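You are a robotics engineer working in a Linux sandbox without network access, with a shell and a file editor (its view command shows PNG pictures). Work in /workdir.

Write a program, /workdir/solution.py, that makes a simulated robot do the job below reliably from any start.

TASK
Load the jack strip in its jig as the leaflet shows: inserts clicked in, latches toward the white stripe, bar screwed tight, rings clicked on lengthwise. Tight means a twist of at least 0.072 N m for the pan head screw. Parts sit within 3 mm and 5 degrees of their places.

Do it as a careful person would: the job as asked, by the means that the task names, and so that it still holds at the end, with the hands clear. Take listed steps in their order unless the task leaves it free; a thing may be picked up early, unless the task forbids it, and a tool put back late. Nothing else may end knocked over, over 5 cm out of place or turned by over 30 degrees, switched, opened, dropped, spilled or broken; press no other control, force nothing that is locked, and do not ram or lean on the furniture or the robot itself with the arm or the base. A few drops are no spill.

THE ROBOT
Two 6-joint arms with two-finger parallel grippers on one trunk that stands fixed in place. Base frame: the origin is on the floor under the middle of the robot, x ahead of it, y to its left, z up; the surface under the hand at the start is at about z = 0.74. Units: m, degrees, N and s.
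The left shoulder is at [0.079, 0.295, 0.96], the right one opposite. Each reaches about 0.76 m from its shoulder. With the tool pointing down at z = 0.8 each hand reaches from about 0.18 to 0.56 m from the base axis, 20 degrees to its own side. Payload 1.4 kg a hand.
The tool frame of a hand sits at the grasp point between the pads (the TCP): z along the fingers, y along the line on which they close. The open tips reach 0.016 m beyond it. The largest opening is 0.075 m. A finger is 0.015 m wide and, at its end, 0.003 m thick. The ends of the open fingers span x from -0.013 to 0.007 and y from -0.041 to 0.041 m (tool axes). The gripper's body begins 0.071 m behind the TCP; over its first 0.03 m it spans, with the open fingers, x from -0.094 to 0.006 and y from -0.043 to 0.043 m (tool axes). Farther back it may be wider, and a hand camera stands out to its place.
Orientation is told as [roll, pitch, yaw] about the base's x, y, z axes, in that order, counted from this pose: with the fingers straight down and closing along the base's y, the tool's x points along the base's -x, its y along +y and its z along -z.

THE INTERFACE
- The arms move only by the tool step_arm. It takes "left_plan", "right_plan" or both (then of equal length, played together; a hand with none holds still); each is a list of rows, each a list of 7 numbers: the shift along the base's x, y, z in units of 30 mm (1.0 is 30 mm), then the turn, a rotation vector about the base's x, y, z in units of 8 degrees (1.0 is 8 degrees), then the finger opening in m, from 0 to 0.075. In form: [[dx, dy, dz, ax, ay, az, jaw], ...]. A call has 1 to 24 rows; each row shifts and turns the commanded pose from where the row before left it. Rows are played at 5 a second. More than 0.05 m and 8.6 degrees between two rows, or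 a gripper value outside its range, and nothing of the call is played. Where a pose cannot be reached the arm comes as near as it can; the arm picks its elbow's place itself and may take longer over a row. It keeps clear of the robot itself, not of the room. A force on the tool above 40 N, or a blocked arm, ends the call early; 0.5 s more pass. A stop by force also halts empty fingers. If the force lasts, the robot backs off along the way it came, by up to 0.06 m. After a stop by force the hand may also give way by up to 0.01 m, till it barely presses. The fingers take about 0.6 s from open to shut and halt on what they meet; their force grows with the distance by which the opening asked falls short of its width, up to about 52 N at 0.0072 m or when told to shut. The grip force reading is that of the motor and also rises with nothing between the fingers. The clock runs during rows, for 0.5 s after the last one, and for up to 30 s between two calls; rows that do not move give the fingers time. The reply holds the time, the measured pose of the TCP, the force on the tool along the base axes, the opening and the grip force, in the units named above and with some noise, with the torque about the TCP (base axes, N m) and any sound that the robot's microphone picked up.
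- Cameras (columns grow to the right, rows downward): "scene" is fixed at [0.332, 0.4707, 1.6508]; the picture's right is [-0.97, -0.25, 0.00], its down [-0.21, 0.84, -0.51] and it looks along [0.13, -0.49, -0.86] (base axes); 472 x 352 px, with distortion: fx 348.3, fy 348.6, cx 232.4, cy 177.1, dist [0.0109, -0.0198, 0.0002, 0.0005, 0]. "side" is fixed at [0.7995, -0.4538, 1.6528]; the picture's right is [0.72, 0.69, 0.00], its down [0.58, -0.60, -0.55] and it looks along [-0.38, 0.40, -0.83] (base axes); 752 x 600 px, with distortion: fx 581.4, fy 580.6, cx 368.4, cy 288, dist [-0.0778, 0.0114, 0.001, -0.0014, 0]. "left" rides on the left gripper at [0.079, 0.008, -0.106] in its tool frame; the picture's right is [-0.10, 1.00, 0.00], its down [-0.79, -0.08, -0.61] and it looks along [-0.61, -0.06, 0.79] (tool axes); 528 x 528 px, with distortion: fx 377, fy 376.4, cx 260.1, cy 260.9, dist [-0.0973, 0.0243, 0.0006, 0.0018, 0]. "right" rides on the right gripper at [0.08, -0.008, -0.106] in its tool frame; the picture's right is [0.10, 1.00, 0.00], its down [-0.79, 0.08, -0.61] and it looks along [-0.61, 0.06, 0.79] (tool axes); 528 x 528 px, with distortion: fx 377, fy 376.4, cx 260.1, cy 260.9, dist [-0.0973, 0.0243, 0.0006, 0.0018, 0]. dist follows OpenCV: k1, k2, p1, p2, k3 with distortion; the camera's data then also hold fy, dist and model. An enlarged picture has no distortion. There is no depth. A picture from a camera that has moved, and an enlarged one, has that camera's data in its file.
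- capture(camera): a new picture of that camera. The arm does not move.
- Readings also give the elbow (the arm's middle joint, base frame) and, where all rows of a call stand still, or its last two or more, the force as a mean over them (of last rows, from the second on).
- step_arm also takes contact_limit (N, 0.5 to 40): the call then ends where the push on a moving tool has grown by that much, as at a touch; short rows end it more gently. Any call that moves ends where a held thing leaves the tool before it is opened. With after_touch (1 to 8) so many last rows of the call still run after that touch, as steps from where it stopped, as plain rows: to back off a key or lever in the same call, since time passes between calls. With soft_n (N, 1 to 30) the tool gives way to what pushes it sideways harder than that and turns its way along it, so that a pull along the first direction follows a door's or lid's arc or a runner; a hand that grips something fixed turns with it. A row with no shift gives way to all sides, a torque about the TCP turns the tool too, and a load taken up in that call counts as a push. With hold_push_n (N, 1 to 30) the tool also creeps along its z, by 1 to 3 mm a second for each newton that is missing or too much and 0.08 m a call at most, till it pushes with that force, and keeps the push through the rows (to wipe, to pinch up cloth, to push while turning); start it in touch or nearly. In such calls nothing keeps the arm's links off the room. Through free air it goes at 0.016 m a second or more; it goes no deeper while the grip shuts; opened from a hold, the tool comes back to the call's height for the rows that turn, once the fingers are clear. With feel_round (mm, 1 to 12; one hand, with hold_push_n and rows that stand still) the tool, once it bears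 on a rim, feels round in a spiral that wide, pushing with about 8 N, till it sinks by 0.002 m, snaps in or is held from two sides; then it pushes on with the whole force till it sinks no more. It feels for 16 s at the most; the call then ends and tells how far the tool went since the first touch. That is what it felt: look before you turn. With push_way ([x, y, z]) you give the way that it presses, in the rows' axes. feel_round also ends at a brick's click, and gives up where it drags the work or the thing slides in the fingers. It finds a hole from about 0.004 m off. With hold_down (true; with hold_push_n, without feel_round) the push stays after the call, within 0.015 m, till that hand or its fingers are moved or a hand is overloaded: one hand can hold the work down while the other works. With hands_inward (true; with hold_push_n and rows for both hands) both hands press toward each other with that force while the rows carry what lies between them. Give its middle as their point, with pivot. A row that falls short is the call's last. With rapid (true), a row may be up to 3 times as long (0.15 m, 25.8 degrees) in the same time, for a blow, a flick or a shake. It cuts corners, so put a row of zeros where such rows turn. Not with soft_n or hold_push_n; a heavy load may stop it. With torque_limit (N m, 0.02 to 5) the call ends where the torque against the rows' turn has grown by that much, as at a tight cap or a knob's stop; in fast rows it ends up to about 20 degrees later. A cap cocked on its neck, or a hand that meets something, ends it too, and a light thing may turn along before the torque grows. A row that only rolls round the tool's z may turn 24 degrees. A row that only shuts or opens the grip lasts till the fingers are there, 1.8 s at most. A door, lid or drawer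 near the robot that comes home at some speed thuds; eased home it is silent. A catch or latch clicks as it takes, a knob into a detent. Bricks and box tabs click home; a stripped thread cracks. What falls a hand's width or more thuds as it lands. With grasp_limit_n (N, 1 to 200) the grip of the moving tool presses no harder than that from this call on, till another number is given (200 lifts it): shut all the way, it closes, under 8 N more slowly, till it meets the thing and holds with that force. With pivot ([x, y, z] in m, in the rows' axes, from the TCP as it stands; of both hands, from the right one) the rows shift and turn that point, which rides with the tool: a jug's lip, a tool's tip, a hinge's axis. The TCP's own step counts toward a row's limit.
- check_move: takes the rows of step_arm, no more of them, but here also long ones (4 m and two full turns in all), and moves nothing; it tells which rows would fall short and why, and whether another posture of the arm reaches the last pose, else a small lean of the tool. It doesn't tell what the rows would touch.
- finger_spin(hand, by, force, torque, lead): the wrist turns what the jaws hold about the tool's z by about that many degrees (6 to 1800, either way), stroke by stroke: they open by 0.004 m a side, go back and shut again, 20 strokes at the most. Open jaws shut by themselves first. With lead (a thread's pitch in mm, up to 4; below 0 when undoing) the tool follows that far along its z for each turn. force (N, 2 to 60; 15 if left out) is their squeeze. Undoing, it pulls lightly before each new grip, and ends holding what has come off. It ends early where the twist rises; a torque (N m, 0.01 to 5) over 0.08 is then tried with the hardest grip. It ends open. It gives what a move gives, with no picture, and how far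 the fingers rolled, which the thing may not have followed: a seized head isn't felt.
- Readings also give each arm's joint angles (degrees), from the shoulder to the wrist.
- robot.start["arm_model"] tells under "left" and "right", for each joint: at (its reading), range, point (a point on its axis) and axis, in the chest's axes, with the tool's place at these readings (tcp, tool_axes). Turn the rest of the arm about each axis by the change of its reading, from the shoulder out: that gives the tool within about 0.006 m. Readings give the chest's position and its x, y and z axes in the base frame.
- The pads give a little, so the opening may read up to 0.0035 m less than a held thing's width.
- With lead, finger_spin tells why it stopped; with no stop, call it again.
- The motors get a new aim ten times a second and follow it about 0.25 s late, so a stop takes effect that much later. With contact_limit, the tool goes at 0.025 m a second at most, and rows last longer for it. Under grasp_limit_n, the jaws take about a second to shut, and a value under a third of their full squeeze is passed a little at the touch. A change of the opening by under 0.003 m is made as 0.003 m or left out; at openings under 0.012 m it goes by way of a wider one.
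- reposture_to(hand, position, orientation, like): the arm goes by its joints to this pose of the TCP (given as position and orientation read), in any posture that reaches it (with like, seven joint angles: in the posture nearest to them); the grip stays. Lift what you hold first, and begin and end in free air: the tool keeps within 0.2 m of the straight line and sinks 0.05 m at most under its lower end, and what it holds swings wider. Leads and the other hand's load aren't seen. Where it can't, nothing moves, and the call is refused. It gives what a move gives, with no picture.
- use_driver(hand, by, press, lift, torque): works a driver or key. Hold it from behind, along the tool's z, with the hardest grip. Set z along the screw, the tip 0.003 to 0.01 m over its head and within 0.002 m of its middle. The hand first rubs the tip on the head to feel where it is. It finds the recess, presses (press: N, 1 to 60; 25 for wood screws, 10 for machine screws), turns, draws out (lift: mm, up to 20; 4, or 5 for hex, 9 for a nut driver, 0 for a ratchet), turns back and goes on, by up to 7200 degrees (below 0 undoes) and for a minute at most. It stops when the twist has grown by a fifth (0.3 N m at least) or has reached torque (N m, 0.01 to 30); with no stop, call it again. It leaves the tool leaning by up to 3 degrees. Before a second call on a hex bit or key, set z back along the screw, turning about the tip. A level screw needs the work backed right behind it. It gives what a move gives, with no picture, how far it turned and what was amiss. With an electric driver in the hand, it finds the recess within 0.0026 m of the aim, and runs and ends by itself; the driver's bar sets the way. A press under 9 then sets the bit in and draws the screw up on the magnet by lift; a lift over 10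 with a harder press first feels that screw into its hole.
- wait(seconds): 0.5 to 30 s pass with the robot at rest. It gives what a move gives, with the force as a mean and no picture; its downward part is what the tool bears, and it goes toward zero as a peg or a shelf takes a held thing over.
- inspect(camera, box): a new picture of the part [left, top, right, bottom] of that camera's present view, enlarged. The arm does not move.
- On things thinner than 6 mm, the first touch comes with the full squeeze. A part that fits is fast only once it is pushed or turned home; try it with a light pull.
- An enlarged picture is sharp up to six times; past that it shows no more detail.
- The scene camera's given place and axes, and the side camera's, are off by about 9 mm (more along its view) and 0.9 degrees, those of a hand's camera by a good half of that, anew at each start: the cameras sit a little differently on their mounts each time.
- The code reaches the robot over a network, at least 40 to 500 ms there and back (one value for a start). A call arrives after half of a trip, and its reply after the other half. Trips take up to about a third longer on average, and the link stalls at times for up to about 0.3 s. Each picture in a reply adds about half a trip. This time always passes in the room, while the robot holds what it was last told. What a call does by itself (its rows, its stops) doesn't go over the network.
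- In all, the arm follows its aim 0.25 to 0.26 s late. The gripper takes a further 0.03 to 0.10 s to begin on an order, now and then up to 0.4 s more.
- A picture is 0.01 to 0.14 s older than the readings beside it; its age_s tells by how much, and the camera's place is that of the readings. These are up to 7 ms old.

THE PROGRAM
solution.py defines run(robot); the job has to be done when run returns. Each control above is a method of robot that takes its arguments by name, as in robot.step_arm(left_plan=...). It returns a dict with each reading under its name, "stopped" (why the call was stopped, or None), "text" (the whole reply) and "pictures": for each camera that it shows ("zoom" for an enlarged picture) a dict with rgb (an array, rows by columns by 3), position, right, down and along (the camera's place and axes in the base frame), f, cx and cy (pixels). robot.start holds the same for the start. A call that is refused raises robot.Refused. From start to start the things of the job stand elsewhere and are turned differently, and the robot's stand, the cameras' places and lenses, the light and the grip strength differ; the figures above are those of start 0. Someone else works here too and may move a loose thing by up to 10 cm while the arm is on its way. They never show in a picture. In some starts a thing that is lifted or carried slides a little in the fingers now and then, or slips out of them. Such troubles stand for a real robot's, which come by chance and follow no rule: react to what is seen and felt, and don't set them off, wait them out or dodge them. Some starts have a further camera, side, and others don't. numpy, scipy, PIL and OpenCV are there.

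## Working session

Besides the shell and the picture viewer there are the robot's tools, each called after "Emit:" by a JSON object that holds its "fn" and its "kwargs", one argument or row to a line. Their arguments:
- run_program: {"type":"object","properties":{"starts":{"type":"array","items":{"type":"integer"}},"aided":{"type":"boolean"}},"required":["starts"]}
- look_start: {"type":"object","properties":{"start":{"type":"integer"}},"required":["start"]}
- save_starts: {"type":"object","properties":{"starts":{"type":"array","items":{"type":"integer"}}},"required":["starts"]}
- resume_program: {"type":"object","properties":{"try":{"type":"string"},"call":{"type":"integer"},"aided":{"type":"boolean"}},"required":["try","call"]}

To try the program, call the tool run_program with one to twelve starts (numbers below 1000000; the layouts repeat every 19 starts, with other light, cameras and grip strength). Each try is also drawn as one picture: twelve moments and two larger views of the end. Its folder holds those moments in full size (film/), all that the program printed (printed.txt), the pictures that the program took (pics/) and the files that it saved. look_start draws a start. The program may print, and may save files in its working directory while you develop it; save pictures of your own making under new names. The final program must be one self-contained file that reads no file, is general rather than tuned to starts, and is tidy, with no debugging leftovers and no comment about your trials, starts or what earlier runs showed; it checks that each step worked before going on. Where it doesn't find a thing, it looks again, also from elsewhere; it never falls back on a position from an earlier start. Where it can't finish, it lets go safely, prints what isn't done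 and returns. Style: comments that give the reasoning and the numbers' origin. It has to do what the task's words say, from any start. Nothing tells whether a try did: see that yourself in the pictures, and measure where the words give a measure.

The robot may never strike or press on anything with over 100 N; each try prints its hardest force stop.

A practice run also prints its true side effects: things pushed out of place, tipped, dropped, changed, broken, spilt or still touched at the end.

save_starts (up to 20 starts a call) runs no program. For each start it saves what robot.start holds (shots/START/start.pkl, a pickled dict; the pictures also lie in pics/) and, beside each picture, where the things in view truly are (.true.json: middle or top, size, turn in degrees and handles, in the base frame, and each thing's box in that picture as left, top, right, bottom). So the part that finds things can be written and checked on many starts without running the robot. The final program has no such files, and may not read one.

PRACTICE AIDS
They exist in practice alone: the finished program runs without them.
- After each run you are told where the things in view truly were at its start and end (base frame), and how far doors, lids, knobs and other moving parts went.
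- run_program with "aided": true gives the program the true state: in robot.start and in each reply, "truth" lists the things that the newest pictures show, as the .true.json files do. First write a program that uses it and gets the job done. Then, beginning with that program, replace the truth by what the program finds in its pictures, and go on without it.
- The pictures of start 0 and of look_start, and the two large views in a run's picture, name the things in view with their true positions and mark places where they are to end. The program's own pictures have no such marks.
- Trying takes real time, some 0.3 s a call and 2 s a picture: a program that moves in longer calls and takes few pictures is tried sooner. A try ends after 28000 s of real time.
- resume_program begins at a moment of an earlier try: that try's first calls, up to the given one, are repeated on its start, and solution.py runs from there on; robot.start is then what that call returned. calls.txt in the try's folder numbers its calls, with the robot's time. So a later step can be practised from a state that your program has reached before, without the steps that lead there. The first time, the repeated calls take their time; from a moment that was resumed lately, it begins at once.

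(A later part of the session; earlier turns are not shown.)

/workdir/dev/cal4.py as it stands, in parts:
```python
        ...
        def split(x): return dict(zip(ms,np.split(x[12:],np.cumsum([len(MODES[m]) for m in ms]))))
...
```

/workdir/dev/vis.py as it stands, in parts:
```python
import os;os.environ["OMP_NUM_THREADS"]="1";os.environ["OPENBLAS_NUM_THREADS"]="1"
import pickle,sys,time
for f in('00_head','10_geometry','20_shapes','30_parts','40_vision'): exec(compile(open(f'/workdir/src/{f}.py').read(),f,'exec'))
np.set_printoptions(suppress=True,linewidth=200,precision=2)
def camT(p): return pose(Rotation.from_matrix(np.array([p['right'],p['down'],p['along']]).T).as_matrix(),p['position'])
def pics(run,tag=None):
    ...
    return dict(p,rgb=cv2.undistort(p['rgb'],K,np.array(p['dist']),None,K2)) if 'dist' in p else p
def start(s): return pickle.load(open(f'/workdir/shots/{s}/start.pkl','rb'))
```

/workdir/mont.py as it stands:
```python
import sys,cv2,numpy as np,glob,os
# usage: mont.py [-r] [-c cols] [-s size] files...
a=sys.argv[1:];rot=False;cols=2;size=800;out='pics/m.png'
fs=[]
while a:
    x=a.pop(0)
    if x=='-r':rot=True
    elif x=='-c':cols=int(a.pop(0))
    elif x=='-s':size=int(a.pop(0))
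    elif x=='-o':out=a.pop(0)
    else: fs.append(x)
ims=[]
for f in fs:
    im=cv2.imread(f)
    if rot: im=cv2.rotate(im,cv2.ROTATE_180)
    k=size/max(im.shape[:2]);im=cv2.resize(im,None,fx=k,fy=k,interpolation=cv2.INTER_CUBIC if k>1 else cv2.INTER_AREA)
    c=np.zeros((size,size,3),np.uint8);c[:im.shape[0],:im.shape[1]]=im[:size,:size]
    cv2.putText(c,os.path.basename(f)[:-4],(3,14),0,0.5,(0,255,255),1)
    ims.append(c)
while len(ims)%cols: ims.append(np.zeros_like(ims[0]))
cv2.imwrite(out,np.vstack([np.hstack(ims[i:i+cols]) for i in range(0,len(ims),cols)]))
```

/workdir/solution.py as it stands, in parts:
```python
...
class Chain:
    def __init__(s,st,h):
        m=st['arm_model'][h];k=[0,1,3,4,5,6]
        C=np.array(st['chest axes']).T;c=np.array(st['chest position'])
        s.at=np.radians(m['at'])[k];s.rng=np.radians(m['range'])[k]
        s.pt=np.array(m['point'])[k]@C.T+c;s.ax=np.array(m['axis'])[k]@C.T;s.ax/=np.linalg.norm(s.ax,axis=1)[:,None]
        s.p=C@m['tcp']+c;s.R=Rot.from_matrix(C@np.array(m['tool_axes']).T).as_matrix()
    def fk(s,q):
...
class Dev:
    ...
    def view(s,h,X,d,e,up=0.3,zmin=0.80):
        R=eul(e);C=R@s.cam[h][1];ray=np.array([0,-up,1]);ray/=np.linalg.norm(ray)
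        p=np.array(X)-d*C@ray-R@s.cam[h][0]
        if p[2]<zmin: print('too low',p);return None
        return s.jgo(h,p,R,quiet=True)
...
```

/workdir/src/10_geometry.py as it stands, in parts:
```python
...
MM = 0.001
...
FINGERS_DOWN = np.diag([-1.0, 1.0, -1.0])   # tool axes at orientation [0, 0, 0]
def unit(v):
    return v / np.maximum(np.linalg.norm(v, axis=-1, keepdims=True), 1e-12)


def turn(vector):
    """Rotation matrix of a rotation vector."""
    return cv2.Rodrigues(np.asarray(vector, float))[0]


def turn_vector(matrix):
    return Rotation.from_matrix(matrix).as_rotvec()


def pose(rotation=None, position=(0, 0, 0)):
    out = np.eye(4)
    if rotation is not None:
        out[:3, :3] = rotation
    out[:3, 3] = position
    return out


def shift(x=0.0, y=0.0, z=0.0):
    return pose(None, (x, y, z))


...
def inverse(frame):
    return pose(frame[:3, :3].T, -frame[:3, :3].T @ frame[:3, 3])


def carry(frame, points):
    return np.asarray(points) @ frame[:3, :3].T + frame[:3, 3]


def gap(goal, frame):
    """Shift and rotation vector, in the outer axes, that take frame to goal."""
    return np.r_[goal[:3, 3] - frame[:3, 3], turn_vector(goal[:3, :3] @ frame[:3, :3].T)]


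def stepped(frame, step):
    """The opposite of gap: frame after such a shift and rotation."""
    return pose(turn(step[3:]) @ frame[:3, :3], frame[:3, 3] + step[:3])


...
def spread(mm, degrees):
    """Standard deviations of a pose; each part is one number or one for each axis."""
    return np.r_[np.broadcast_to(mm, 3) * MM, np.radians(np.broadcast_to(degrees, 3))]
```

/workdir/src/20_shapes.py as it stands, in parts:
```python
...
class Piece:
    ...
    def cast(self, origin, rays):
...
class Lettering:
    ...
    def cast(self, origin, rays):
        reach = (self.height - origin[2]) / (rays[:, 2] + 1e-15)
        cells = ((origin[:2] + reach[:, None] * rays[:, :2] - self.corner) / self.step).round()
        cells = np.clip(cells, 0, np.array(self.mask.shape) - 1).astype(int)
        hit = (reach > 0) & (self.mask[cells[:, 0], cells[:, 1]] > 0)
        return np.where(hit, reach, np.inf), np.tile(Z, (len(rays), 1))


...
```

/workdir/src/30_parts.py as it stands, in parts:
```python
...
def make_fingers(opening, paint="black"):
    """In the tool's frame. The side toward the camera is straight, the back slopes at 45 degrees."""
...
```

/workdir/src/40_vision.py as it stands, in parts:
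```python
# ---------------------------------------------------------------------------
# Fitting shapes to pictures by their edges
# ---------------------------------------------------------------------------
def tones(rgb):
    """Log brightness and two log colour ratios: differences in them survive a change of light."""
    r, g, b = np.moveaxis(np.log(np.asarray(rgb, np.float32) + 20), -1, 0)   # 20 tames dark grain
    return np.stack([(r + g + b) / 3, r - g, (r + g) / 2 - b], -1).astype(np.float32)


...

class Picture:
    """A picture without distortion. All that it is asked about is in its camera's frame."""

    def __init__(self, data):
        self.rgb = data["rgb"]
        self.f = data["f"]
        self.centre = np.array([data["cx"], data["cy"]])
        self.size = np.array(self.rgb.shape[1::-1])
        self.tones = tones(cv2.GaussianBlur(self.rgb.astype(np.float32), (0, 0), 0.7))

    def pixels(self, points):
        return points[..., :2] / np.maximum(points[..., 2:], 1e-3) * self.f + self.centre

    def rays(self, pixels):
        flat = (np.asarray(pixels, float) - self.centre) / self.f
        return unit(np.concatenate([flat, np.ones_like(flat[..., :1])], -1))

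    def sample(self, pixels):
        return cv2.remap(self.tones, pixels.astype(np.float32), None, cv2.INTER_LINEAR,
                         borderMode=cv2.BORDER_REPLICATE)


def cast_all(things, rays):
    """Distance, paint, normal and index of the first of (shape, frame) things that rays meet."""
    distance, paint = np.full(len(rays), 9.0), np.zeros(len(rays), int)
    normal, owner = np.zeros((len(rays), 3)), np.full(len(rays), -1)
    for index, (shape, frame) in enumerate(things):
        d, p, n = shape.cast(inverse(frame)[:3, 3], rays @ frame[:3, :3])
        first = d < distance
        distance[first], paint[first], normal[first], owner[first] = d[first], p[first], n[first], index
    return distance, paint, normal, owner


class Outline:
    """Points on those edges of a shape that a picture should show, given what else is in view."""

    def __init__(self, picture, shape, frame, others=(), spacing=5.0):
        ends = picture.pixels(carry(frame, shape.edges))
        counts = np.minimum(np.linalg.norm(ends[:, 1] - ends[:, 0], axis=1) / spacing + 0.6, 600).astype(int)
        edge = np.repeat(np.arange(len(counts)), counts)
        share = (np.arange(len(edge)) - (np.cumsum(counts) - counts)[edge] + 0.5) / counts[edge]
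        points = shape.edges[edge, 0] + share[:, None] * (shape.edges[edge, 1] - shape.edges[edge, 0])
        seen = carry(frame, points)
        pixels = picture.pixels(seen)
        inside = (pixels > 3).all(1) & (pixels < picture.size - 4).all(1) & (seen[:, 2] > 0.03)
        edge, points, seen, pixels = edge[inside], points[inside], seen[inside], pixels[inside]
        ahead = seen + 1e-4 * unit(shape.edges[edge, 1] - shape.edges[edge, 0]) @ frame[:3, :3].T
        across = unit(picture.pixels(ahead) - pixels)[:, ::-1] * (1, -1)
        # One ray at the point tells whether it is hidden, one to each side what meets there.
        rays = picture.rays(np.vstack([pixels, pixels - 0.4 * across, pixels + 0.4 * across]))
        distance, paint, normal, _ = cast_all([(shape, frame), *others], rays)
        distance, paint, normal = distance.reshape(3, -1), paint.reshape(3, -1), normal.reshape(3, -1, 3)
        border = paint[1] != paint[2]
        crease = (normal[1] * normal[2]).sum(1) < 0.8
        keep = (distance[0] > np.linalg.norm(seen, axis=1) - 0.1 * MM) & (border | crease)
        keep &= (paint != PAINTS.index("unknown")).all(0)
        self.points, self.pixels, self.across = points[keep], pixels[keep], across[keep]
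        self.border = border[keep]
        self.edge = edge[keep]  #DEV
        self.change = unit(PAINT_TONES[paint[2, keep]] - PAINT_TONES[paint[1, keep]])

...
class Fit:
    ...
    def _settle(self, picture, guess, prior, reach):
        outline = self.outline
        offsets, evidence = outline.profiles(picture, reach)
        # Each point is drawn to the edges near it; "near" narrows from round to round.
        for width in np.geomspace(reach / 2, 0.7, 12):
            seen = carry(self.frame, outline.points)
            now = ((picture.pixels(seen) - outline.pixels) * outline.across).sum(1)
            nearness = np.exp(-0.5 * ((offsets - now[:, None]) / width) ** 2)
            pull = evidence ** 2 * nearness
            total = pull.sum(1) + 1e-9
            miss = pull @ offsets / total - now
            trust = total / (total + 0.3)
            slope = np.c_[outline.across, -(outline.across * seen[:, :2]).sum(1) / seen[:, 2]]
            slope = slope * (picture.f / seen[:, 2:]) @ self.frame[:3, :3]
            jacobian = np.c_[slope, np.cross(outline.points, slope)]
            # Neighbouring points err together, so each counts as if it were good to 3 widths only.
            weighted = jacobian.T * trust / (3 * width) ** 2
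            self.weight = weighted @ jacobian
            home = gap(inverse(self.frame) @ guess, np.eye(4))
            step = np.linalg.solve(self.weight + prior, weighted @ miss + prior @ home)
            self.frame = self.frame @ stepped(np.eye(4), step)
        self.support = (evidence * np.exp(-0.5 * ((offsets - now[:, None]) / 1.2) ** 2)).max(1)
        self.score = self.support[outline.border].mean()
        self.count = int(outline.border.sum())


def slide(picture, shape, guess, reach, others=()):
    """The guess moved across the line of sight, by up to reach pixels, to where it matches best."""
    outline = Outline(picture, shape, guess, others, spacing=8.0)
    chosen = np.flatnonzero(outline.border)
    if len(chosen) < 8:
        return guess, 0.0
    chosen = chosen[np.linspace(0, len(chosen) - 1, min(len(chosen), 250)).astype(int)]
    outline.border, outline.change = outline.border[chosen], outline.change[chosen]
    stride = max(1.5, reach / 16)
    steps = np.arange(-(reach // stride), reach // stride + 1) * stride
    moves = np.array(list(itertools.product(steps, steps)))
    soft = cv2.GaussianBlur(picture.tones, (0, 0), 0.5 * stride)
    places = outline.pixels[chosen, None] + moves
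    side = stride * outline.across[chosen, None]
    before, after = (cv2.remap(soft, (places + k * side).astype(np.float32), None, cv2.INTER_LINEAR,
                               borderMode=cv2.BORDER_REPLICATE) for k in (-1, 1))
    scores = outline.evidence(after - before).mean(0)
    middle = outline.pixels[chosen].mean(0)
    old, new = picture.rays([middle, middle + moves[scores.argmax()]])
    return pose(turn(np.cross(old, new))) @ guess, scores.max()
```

View /workdir/pics/m.png

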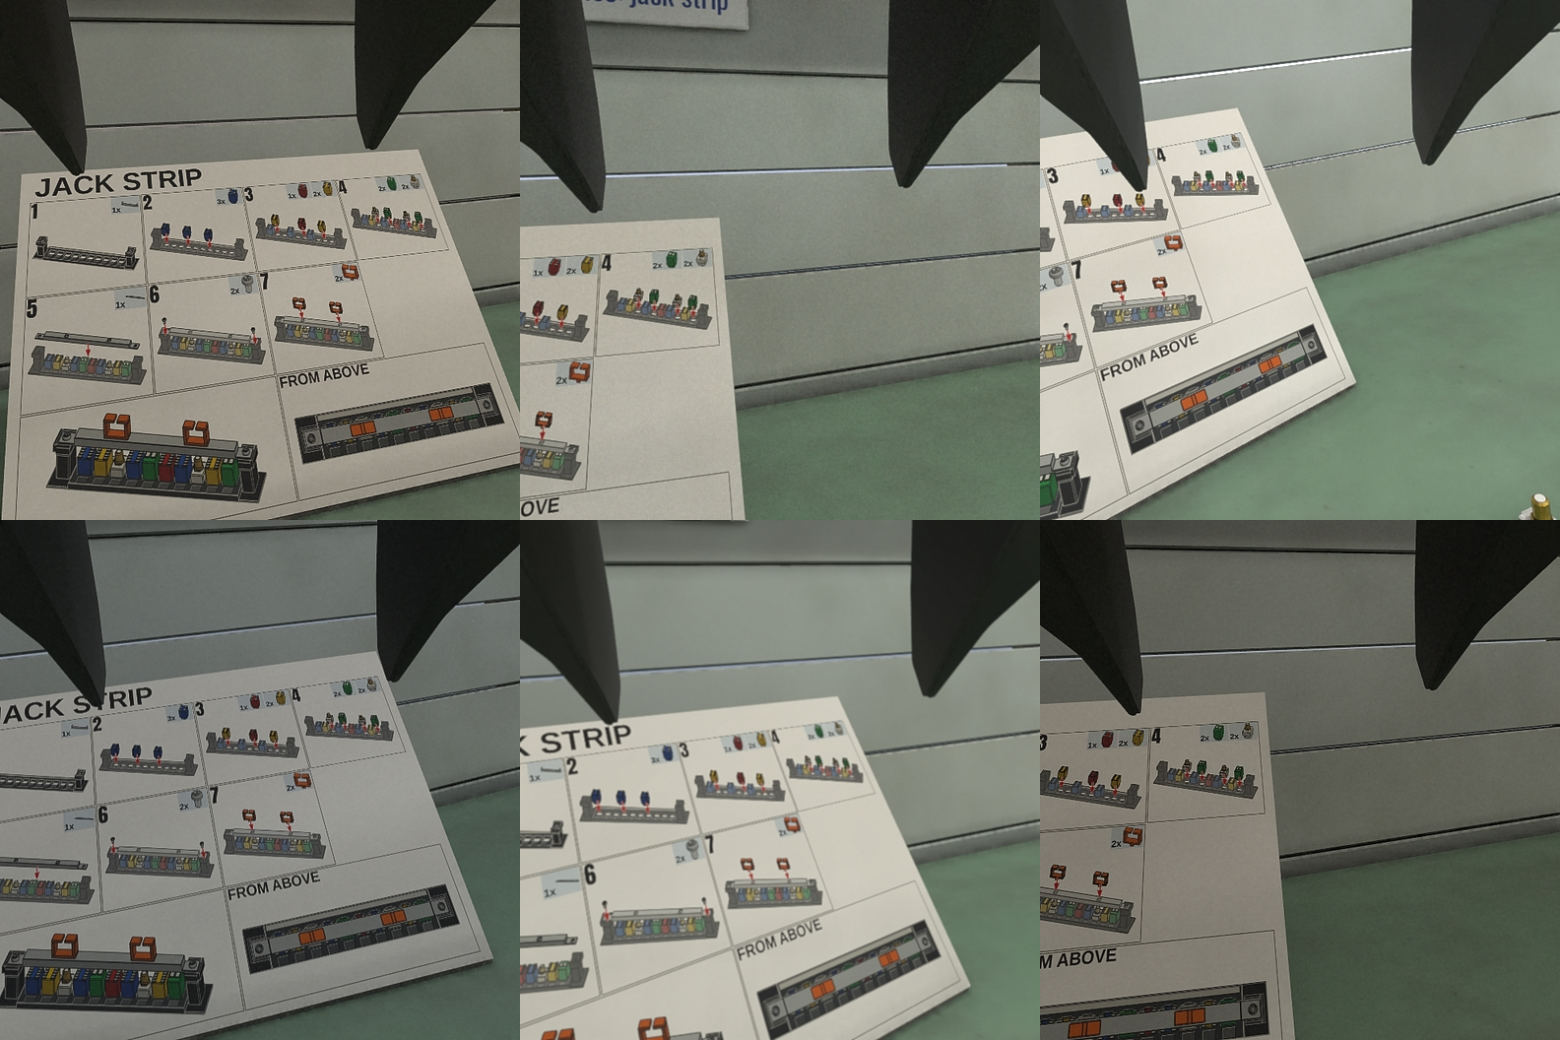

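View /workdir/pics/m2.png

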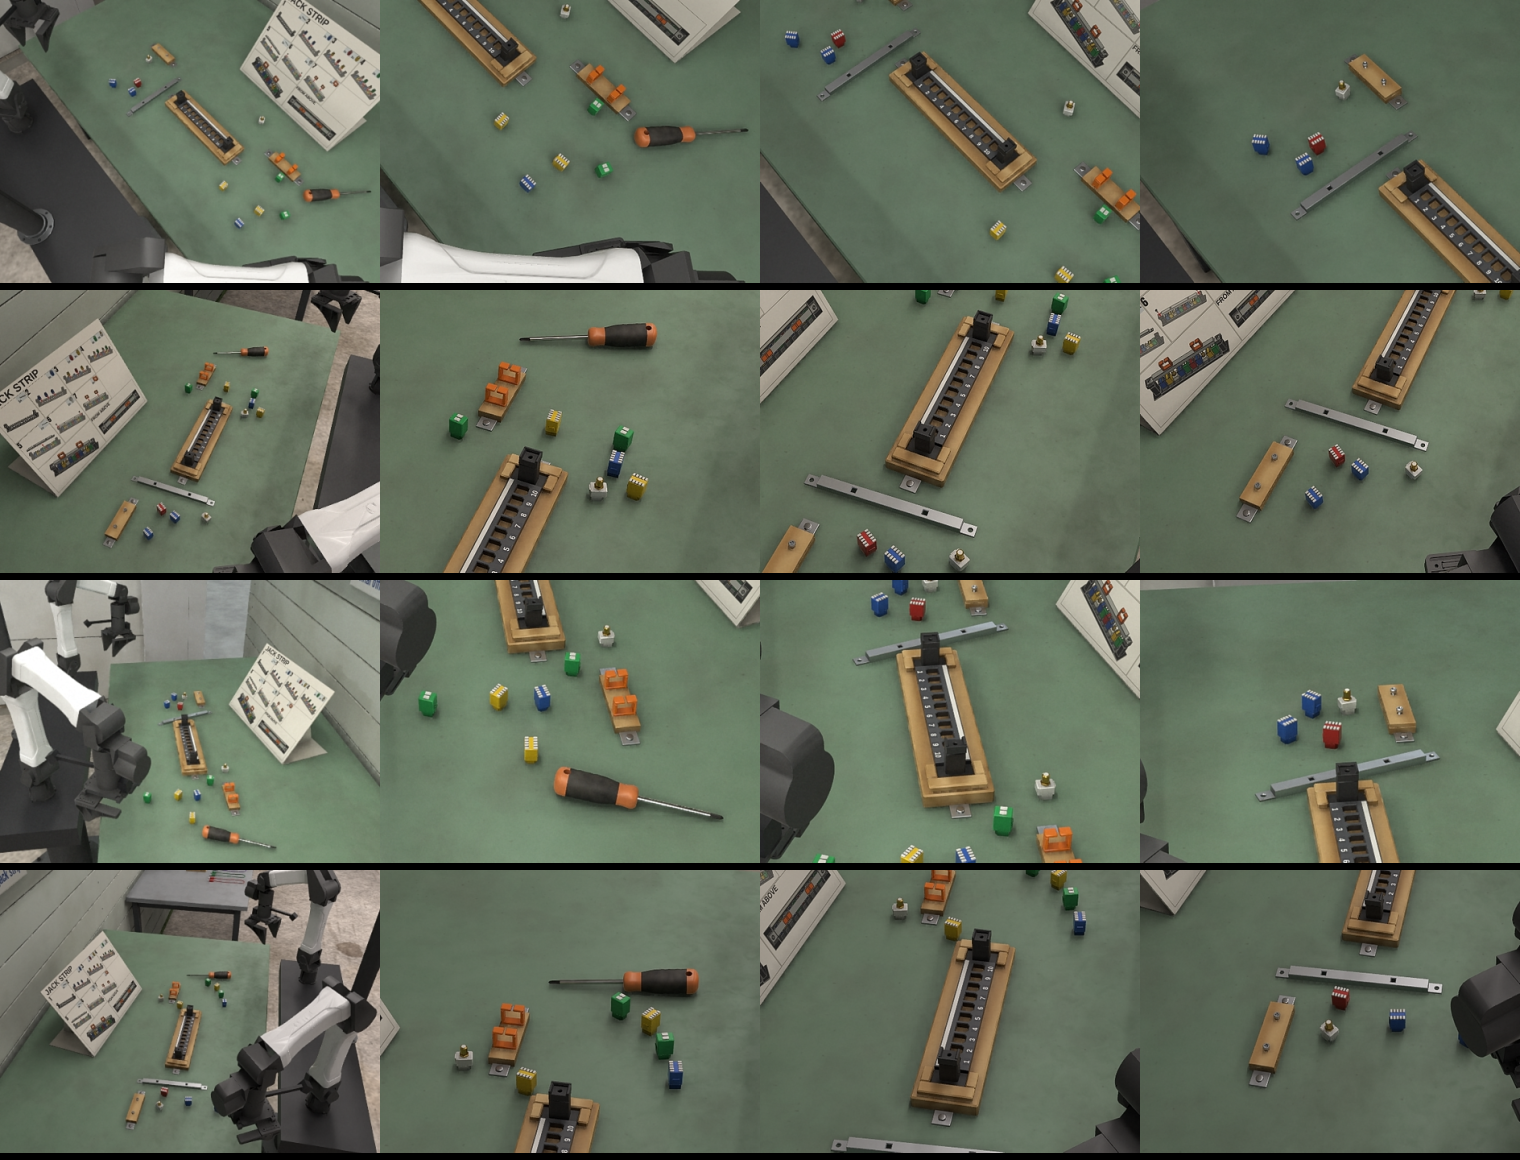

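```bash
cd /workdir && mkdir -p old && cp -r src old/src1 && sed -i 's#/workdir/src/#/workdir/old/src1/#' dev/vis.py
python3 - <<'E'
s=open('/workdir/src/40_vision.py').read()
a=s.index('class Picture:');b=s.index('    def sample(')
s=s[:a]+'''class Picture:
    """A picture without distortion, its camera's frame, and the (shape, frame) of what blocks its view."""

    def __init__(self, data, camera, blinds=()):
        self.rgb, self.f = data["rgb"], data["f"]
        self.centre = np.array([data["cx"], data["cy"]])
        self.size = np.array(self.rgb.shape[1::-1])
        self.tones = tones(cv2.GaussianBlur(self.rgb.astype(np.float32), (0, 0), 0.7))
        self.camera, self.eye, self.blinds = camera, camera[:3, 3], list(blinds)

    def pixels(self, points):
        seen = carry(inverse(self.camera), points)
        return seen[..., :2] / np.maximum(seen[..., 2:], 1e-3) * self.f + self.centre

    def holds(self, pixels):
        return (pixels > 3).all(-1) & (pixels < self.size - 4).all(-1)

    def rays(self, pixels):
        flat = (np.asarray(pixels, float) - self.centre) / self.f
        return unit(np.concatenate([flat, np.ones_like(flat[..., :1])], -1)) @ self.camera[:3, :3].T

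    def places(self, pixels, height):
        """Where the rays through pixels cross a level plane."""
        rays = self.rays(pixels)
        return self.eye + rays * (height - self.eye[2]) / np.minimum(rays[..., 2:], -1e-3)

'''+s[b:]
a=s.index('def cast_all');b=s.index('class Outline')
s=s[:a]+'''def cast_all(things, origin, rays):
    """Distance, paint and normal where rays first meet any of the (shape, frame) things."""
    distance, paint, normal = np.full(len(rays), 9.0), np.zeros(len(rays), int), np.zeros((len(rays), 3))
    for shape, frame in things:
        d, p, n = shape.cast(carry(inverse(frame), origin), rays @ frame[:3, :3])
        first = d < distance
        distance[first], paint[first], normal[first] = d[first], p[first], n[first]
    return distance, paint, normal


'''+s[b:]
s=s.replace('''        inside = (pixels > 3).all(1) & (pixels < picture.size - 4).all(1) & (seen[:, 2] > 0.03)
''','''        inside = picture.holds(pixels)
''')
s=s.replace("distance, paint, normal, _ = cast_all([(shape, frame), *others], rays)","distance, paint, normal = cast_all([(shape, frame), *others, *picture.blinds], picture.eye, rays)")
s=s.replace("np.linalg.norm(seen, axis=1) - 0.1","np.linalg.norm(seen - picture.eye, axis=1) - 0.1")
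s=s.replace('''            seen = carry(self.frame, outline.points)
            now = ((picture.pixels(seen) - outline.pixels) * outline.across).sum(1)
''','''            now = ((picture.pixels(carry(self.frame, outline.points)) - outline.pixels) * outline.across).sum(1)
''')
s=s.replace('''            slope = np.c_[outline.across, -(''','''            local = inverse(picture.camera) @ self.frame
            seen = carry(local, outline.points)
            slope = np.c_[outline.across, -(''')
s=s.replace("(picture.f / seen[:, 2:]) @ self.frame[:3, :3]","(picture.f / seen[:, 2:]) @ local[:3, :3]")
s=s.replace('''    return pose(turn(np.cross(old, new))) @ guess, scores.max()''','''    distance = np.linalg.norm(carry(guess, outline.points[chosen].mean(0)) - picture.eye)
    return shift(*(new - old) * distance) @ guess, scores.max()''')
s=s.replace("        self.edge = edge[keep]  #DEV\n","        self.edge = edge[keep]  #DEV\n")
open('/workdir/src/40_vision.py','w').write(s)

s=open('/workdir/src/10_geometry.py').read()
s=s.replace('''def gap(goal, frame):
    """Shift and rotation vector, in the outer axes, that take frame to goal."""
    return np.r_[goal[:3, 3] - frame[:3, 3], turn_vector(goal[:3, :3] @ frame[:3, :3].T)]
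''','''def gap(goal, frame):
    """Shift and rotation vector, in the outer axes, that take frame to goal; also for stacks of frames."""
    rotation = goal[..., :3, :3] @ np.swapaxes(frame[..., :3, :3], -1, -2)
    return np.concatenate([goal[..., :3, 3] - frame[..., :3, 3], turn_vector(rotation)], -1)
''')
open('/workdir/src/10_geometry.py','w').write(s)
E
cat > src/50_arm.py <<'E'
# ---------------------------------------------------------------------------
# The arms. The world's frame is the strip's: each arm learns from pictures of
# the strip where it stands and how far its readings are off.
# ---------------------------------------------------------------------------

TABLE = -28 * MM                # the jig holds the plate this far above the table
TABLE_IN_BASE = 0.74            # from the robot's description
WIDE_OPEN = 0.075
JOINTS = [0, 1, 3, 4, 5, 6]     # the third of the seven angles belongs to no joint
ROW_UNITS = spread(30, 8)


class Trouble(Exception):
    """A step did not work."""


def squared(frame):
    """A frame whose axes were given with few digits, made square again."""
    return pose(turn(turn_vector(frame[:3, :3])), frame[:3, 3])


def camera_frame(data):
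    return squared(pose(np.array([data["right"], data["down"], data["along"]]).T, data["position"]))


class Chain:
    """An arm's joints as the robot describes them. Works on stacks of postures and frames."""

    def __init__(self, start, side):
        model = start["arm_model"][side]
        chest = pose(np.array(start["chest axes"]).T, start["chest position"])
        self.zero = np.radians(model["at"])[JOINTS]
        self.limits = np.radians(model["range"])[JOINTS].T
        self.limits[0, 2] = np.radians(20)   # the robot will not stretch its elbow any further
        self.tool = squared(chest @ pose(np.array(model["tool_axes"]).T, model["tcp"]))
        self.points = carry(chest, model["point"])[JOINTS]
        self.axes = unit(np.array(model["axis"])[JOINTS] @ chest[:3, :3].T)
        self.twists = np.zeros((6, 4, 4))
        self.twists[:, :3, :3] = np.cross(np.eye(3), self.axes[:, None])
        self.twists[:, :3, 3] = np.cross(self.points, self.axes)

    def forward(self, angles):
        """The tool's frames and their Jacobians."""
        frames, axes, points = np.tile(np.eye(4), (len(angles), 1, 1)), [], []
        for twist, axis, point, angle in zip(self.twists, self.axes, self.points, (angles - self.zero).T):
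            axes.append(frames[:, :3, :3] @ axis)
            points.append(frames[:, :3, :3] @ point + frames[:, :3, 3])
            angle = angle[:, None, None]
            frames = frames @ (np.eye(4) + np.sin(angle) * twist + (1 - np.cos(angle)) * (twist @ twist))
        frames = frames @ self.tool
        columns = np.concatenate([np.cross(axes, frames[:, :3, 3] - np.array(points)), axes], -1)
        return frames, np.moveaxis(columns, 0, -1)

    def solve(self, goals):
        """The postures nearest to the goals, whatever the joints' limits, and whether they reach them."""
        angles = np.tile(np.radians([0.0, 30, 80, 60, 90, 0]), (len(goals), 1))   # hand down, elbow up
        scale = np.array([1, 1, 1, 0.2, 0.2, 0.2])   # a radian counts as the hand's length
        open_ = np.arange(len(goals))
        for _ in range(22):
            if not len(open_):
                break
            frames, jacobians = self.forward(angles[open_])
            misses, jacobians = gap(goals[open_], frames) * scale, jacobians * scale[:, None]
            flipped = np.swapaxes(jacobians, 1, 2)
            steps = np.linalg.solve(flipped @ jacobians + 1e-5 * np.eye(6), flipped @ misses[..., None])[..., 0]
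            angles[open_] += steps * np.minimum(1, 0.5 / (np.abs(steps).max(1, keepdims=True) + 1e-12))
            angles[:, 2] = np.maximum(angles[:, 2], self.limits[0, 2])
            open_ = open_[np.linalg.norm(misses, axis=1) > 0.03 * MM]
        return angles, ~np.isin(np.arange(len(goals)), open_)


class Arm:
    # What is unknown about an arm, with the spread that each part was seen to have: the
    # strip's pose in the base frame, the zeros of the joints, and the camera's seat on the hand.
    DOUBTS = np.r_[spread((1000, 1000, 10), (0.4, 0.4, 1000)),
                   np.radians([0.5, 0.5, 0.5, 4, 2, 3]), spread(5, 0.4)]

    def __init__(self, robot, side):
        self.robot, self.side = robot, side
        self.outward = 1 if side == "left" else -1
        self.chain = Chain(robot.start, side)
        self._note(robot.start)
        self.command, self.jaw = self.reading, WIDE_OPEN
        self.lens = robot.start["pictures"][side]
        self.given_mount = inverse(self.reading) @ camera_frame(self.lens)
        self.sightings, self.finger_sighting = [], None
        self.expected = np.r_[0, 0, TABLE_IN_BASE - TABLE, np.zeros(15)]
        self._assume(self.expected)

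    # --- where the hand truly is

    def _assume(self, errors):
        self.errors = errors
        self.stand = inverse(stepped(pose(turn(errors[5] * Z)), np.r_[errors[:5], 0]))
        self.offsets = errors[6:12]
        self.mount = stepped(self.given_mount, errors[12:])

    def _angles(self, read_frame):
        return self.chain.solve(read_frame[None])[0][0]

    def placed(self, angles):
        """The true tool frames for postures as the motors read them."""
        return self.stand @ self.chain.forward(angles + self.offsets)[0]

    def postures(self, frames):
        """Motor angles for true tool frames, and the degrees left to the nearest limit (below 0: no way)."""
        angles, reached = self.chain.solve(inverse(self.stand) @ np.array(frames))
        angles = angles - self.offsets
        slack = np.minimum(angles - self.chain.limits[0], self.chain.limits[1] - angles).min(1)
        return angles, np.where(reached, np.degrees(slack), -90)

    @property
    def tool(self):
        return self.placed(self._angles(self.reading)[None])[0]

    @property
    def aim(self):
        """Where the tool would be if the soft joints followed their command exactly."""
        return self.placed(self._angles(self.command)[None])[0]

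    def learn_fingers(self, picture, fit):
        self.finger_sighting = inverse(picture.camera) @ fit.frame
        self._calibrate()

    def learn_strip(self, picture, fit):
        # Play in the joints leaves about 0.7 mm and 0.13 degrees that no calibration explains.
        covariance = np.linalg.inv(fit.weight + np.eye(6)) + np.diag(spread(0.7, 0.13) ** 2)
        self.sightings.append((self._angles(self.reading), inverse(picture.camera) @ fit.frame,
                               np.linalg.inv(np.linalg.cholesky(covariance))))
        if len(self.sightings) == 1:
            strip = inverse(self.stand) @ fit.frame
            self.errors = np.r_[strip[:3, 3], 0, 0, np.arctan2(strip[1, 0], strip[0, 0]), self.errors[6:]]
        self._calibrate()

    def _calibrate(self):
        def misses(errors):
            self._assume(errors)
            parts = [(errors - self.expected) / self.DOUBTS]
            if self.finger_sighting is not None:   # the fingers are fitted to about 0.3 mm
                parts.append((self.mount @ self.finger_sighting)[:3, 3] / (0.3 * MM))
            if self.sightings:
                angles, strips, scales = map(np.array, zip(*self.sightings))
                parts.append(scales @ gap(self.placed(angles) @ self.mount @ strips, np.eye(4))[..., None])
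            return np.concatenate([part.ravel() for part in parts])

        self._assume(least_squares(misses, self.errors, loss="soft_l1", f_scale=2, max_nfev=40).x)
        log('calib', self.side, len(self.sightings), self.errors[:6] * U, np.degrees(self.offsets), self.errors[12:] * U, 'worst', np.abs(misses(self.errors)).max().round(1))  #DEV

    # --- moving

    def _note(self, reply):
        rotation = Rotation.from_euler("xyz", reply[f"{self.side}_orientation"], degrees=True).as_matrix()
        self.reading = pose(rotation @ FINGERS_DOWN, reply[f"{self.side}_position"])
        self.opening = reply[f"{self.side}_opening"]
        self.force = np.array(reply[f"{self.side}_contact_force"])
        self.reply = reply

    def play(self, angles, jaw=None, pace=40, rest=0, **options):
        """Moves through postures, at most pace mm a row. Tells whether it got to the end."""
        self.jaw = self.jaw if jaw is None else float(np.clip(jaw, 0, WIDE_OPEN))
        rows = []
        for frame in self.chain.forward(np.clip(angles, *self.chain.limits))[0]:
            step = gap(frame, self.command)
            count = int(max(np.linalg.norm(step[:3]) / (pace * MM), np.linalg.norm(step[3:] / ROW_UNITS[3:]))) + 1
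            rows += [[*(step / count / ROW_UNITS).tolist(), self.jaw]] * count
            self.command = frame
        rows += [[0.0] * 6 + [self.jaw]] * rest
        self.heard = ""
        for first in range(0, len(rows), 24):
            self._note(self.robot.step_arm(**{f"{self.side}_plan": rows[first:first + 24]}, **options))
            self.heard += self.reply["text"]
            trace(self, len(rows), options)  #DEV
            if self.reply["stopped"] or "out of reach" in self.reply["text"]:
                self.command = self.reading   # a call that ends early leaves the command where the tool is
                return False
        return True

    def move(self, frame, **options):
        """Aims the tool at a true frame, along a straight line."""
        return self.play(self.postures([frame])[0], **options)

    def grip(self, jaw, **options):
        self.move(self.aim, jaw=jaw, **options)

    # --- looking

    def look(self, point=None, width=None, past_fingers=True):
        """A picture about width metres wide at a point, or of the whole view."""
        box = [0, 0, *(np.array(self.lens["rgb"].shape[1::-1]) - 1)]
        if point is not None:
            seen = carry(inverse(self.tool @ self.mount), point)
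            flat = seen[:2] / seen[2]
            flat *= 1 + self.lens["dist"][0] * min(flat @ flat, 1)
            half = np.clip(width / seen[2] * self.lens["f"], box[2] / 6, box[2]) / 2   # sharp up to six times
            middle = np.clip(flat * self.lens["f"] + (self.lens["cx"], self.lens["cy"]), half, np.array(box[2:]) - half)
            box = [*(middle - half), *(middle + half)]
        data = self.robot.inspect(camera=self.side, box=[int(round(edge)) for edge in box])["pictures"]["zoom"]
        self.reading = camera_frame(data) @ inverse(self.given_mount)   # the arm may have crept since
        tool = self.tool
        blinds = [(make_fingers(self.opening, "unknown"), tool)] if past_fingers else []
        return numbered(self, data, Picture(data, tool @ self.mount, blinds))  #DEV
        return Picture(data, tool @ self.mount, blinds)


E
cat > src/00_head.py <<'E'
import itertools

import cv2
import numpy as np
from scipy.optimize import least_squares
from scipy.spatial import ConvexHull
from scipy.spatial.transform import Rotation

E
grep -n "pics\|inspect\|step_arm" runs/006_start19/calls.txt | cut -c1-200; python3 - <<'E'
import pickle
L=pickle.load(open('/workdir/runs/006_start19/log.pkl','rb'))
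print(L[1][4]['text'])
E
```

```text
1:1 3.7 s step_arm
2:2 6.9 s step_arm
3:3 7.1 s inspect
4:4 12.8 s step_arm
6:6 13.5 s inspect
7:7 13.9 s inspect
8:8 14.3 s inspect
clock: 6.9
left_position: [0.4983, 0.0011, 1.031]
left_orientation: [-0.6, -54.6, -14.7]
left_contact_force: [-4.3, 3.5, -1.4]
left_ft_torque: [-0.02, 0.04, 0.01]
left_opening: 0.075
left_grasp_force: 0.1
left_joint angles: [39.0, 21.5, 0.0, 81.7, 24.6, 109.0, 14.6]
left_elbow: [0.151, 0.2269, 1.2059]
right_position: [0.2195, -0.4499, 0.9501]
right_orientation: [-0.2, 0.3, -30.2]
right_contact_force: [1.7, 0.1, 0.8]
right_ft_torque: [0.02, 0.05, -0.05]
right_opening: 0.075
right_grasp_force: 0.0
right_joint angles: [-40.9, -1.5, 0.0, 113.0, 68.8, 90.3, -10.7]
right_elbow: [0.07, -0.3091, 1.224]
left joints allow a turn about the tool's z of: [130.0, -100.0]
chest position: [0.0001, -0.0001, 0.9599]
chest axes: [[1.0, 0.0, 0.0], [0.0, 1.0, 0.0], [0.0, 0.0, 1.0]]
```

```bash
cd /workdir && python3 mont.py -r -c 5 -s 310 shots/{0,1,2,3,4,5,6,7,8,9}/pics/000_left.png shots/{0,1,2,3,4,5,6,7,8,9}/pics/000_right.png
```

```text
(no output)
```

View /workdir/pics/m.png

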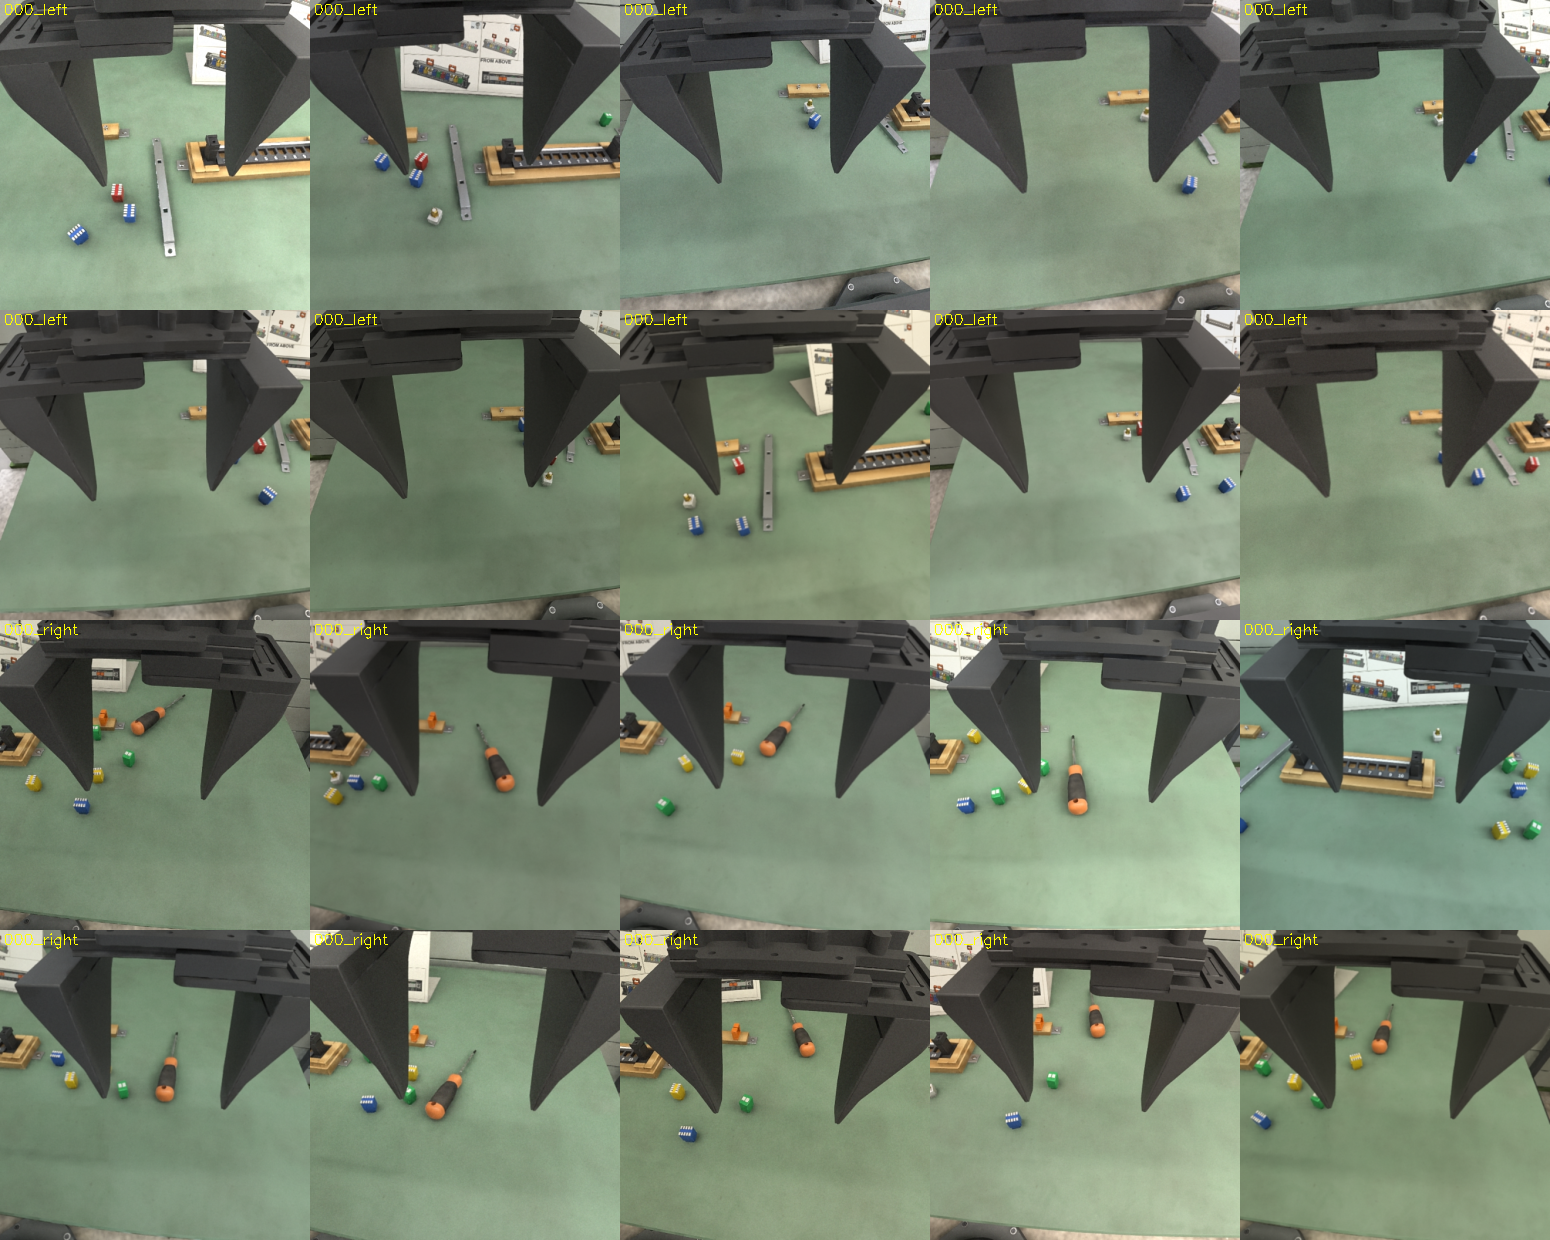

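```bash
cd /workdir && cat > src/05_dev.py <<'E'
import pickle, time  #DEV
np.set_printoptions(suppress=True, linewidth=250, precision=2)  #DEV
U = np.array([1e3, 1e3, 1e3, 57.3, 57.3, 57.3])  #DEV
DEV = dict(lines=[], pics=[], fits=[], calls=[], clock=0.0, echo=False, n=0)  #DEV
def log(*a):  #DEV
    line = '%6.1f c%d ' % (DEV['clock'], len(DEV['calls'])) + ' '.join('%.2f' % x if isinstance(x, float) else str(x) for x in a)  #DEV
    DEV['lines'].append(line)  #DEV
    if DEV['echo']: print(line)  #DEV
def trace(arm, rows, options):  #DEV
    r = arm.reply  #DEV
    extra = [l for l in r['text'].split('\n') if not l.startswith(('left_', 'right_', 'chest', 'clock', 'left joints', 'right joints'))]  #DEV
    log('  mv', arm.side[0], rows, (arm.tool[:3, 3] * 1e3).round(1), 'lag', (gap(arm.reading, arm.command) * U).round(1), 'F', arm.force, 'T', r[arm.side + '_ft_torque'], 'jaw', arm.opening * 1e3, r[arm.side + '_grasp_force'], options or '', r['stopped'] or '', extra or '')  #DEV
def numbered(arm, data, picture):  #DEV
    picture.number = len(DEV['pics'])  #DEV
    DEV['pics'].append(dict(call=len(DEV['calls']), side=arm.side, data={k: v for k, v in data.items() if k != 'rgb'}, camera=picture.camera, tool=arm.tool, opening=arm.opening))  #DEV
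    return picture  #DEV
def noted(tag, picture, kind, frame, score, others=(), **more):  #DEV
    DEV['fits'].append(dict(tag=tag, pic=picture.number, kind=kind, frame=frame, score=score, others=[(t.kind, t.frame) for t in others], **more))  #DEV
    log('  fit', tag, 'p%d' % picture.number, kind, (gap(frame, np.eye(4)) * U).round(1), float(score), *[v for k, v in more.items() if isinstance(v, (float, str))])  #DEV
class Recorder:  #DEV
    def __init__(s, robot): s.robot, s.start, s.Refused = robot, robot.start, robot.Refused  #DEV
    def __getattr__(s, name):  #DEV
        def call(**k):  #DEV
            r = getattr(s.robot, name)(**k)  #DEV
            DEV['clock'] = r.get('clock') or DEV['clock']  #DEV
            DEV['calls'].append((name, k, dict(r, pictures={c: {a: b for a, b in p.items() if a != 'rgb'} for c, p in r.get('pictures', {}).items()})))  #DEV
            return r  #DEV
        return call  #DEV
    def save(s):  #DEV
        open('log.txt', 'w').write('\n'.join(DEV['lines']) + '\n')  #DEV
        pickle.dump(dict(DEV, start=s.start), open('dev.pkl', 'wb'))  #DEV
E
cat > src/45_colours.py <<'E'
# Hue in degrees and least saturation of each paint once the light is evened out.
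HUES = {"red": (-15, 9, 0.5), "orange": (12, 27, 0.55), "wood": (27, 42, 0.3), "yellow": (43, 60, 0.55),
        "green": (125, 165, 0.45), "blue": (200, 240, 0.4)}


def paint_masks(picture, table_colour):
    """Which pixels show which paint. The table serves as the reference for brightness and colour cast."""
    even = cv2.GaussianBlur(picture.rgb.astype(np.float32), (0, 0), 0.8) * COLOURS["table"] / table_colour
    hue, saturation, value = np.moveaxis(cv2.cvtColor(even.astype(np.float32), cv2.COLOR_RGB2HSV), -1, 0)
    lit = value > 35
    masks = {paint: ((hue - low) % 360 < high - low) & (saturation > least) & lit
             for paint, (low, high, least) in HUES.items()}
    masks["table"] = (abs(hue - 120) < 40) & (saturation > 0.12) & (saturation < 0.4) & lit
    masks["grey"] = (saturation < 0.2) & ~masks["table"] & (value > 85)
    return masks


E
cat > dev/w.py <<'E'
import os;os.environ["OMP_NUM_THREADS"]="1";os.environ["OPENBLAS_NUM_THREADS"]="1"
import sys,glob
for f in sorted(glob.glob('/workdir/src/*.py')): exec(compile(open(f).read(),f,'exec'))
def start(s): return pickle.load(open(f'/workdir/shots/{s}/start.pkl','rb'))
def grid(ims,cols=2,out='/workdir/pics/m.png'):
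    ims=list(ims)
    while len(ims)%cols: ims.append(np.zeros_like(ims[0]))
    cv2.imwrite(out,np.vstack([np.hstack(ims[i:i+cols]) for i in range(0,len(ims),cols)]))
def overlay(pic,things,k=1,others=(),spacing=3,text='',gamma=.8):
    im=cv2.resize((255*(pic.rgb[:,:,::-1]/255)**gamma).astype(np.uint8),None,fx=k,fy=k,interpolation=cv2.INTER_CUBIC if k>1 else cv2.INTER_AREA)
    for i,(s,T) in enumerate(things):
        o=Outline(pic,s,T,[t for j,t in enumerate(things) if j!=i]+list(others),spacing=spacing/k)
        for p,b in zip(o.pixels,o.border):
            q=np.round((p+.5)*k-.5).astype(int); im[q[1],q[0]]=(255,0,255) if b else (255,255,0)
    im=np.ascontiguousarray(im[::-1,::-1]);cv2.putText(im,text,(3,14),0,.5,(0,255,255),1);return im
class Run:
    def __init__(s,name):
        s.dir=glob.glob(f'/workdir/runs/{name}')[0];s.D=pickle.load(open(s.dir+'/dev.pkl','rb'));s.fits=s.D['fits']
        s.files=sorted(glob.glob(s.dir+'/pics/*_zoom.png'),key=lambda f:int(os.path.basename(f).split('_')[0]))
        s.zooms=[i+1 for i,c in enumerate(s.D['calls']) if c[0]=='inspect']
    def rgb(s,call): return cv2.imread(s.files[s.zooms.index(call)])[:,:,::-1].copy()
    def pic(s,n,blind=True):
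        p=s.D['pics'][n];q=Picture(dict(p['data'],rgb=s.rgb(p['call'])),p['camera'],[(make_hand(p['opening']),p['tool'])] if blind else []);q.number=n;q.tool=p['tool'];q.opening=p['opening'];return q
    def draw(s,f,k=.7): return overlay(s.pic(f['pic'],f['kind']!='fingers'),[(SHAPES[f['kind']],f['frame'])],k,[(SHAPES[a],b) for a,b in f['others']],text='%s p%d %s %.2f'%(f['tag'],f['pic'],f['kind'],f['score']))
E
cd dev; python3 - <<'E'
from w import *
ims=[]
for h in('left','right'):
  for s in range(10):
    p=start(s)['pictures'][h];pic=Picture(p,np.eye(4));m=paint_masks(pic,np.median(pic.rgb[40:190].reshape(-1,3),0))
    im=np.zeros((528,528,3),np.uint8)
    for k,v in m.items(): im[v]=dict(COLOURS,grey=(255,255,255),table=(50,60,50),green=(0,255,0),yellow=(255,255,0),red=(255,0,0),wood=(140,100,60),orange=(255,120,200))[k][::-1]
    ims.append(cv2.resize(im[::-1,::-1][100:450],None,fx=.6,fy=.6,interpolation=cv2.INTER_AREA))
grid(ims,5)
E
```

```text
(no output)
```

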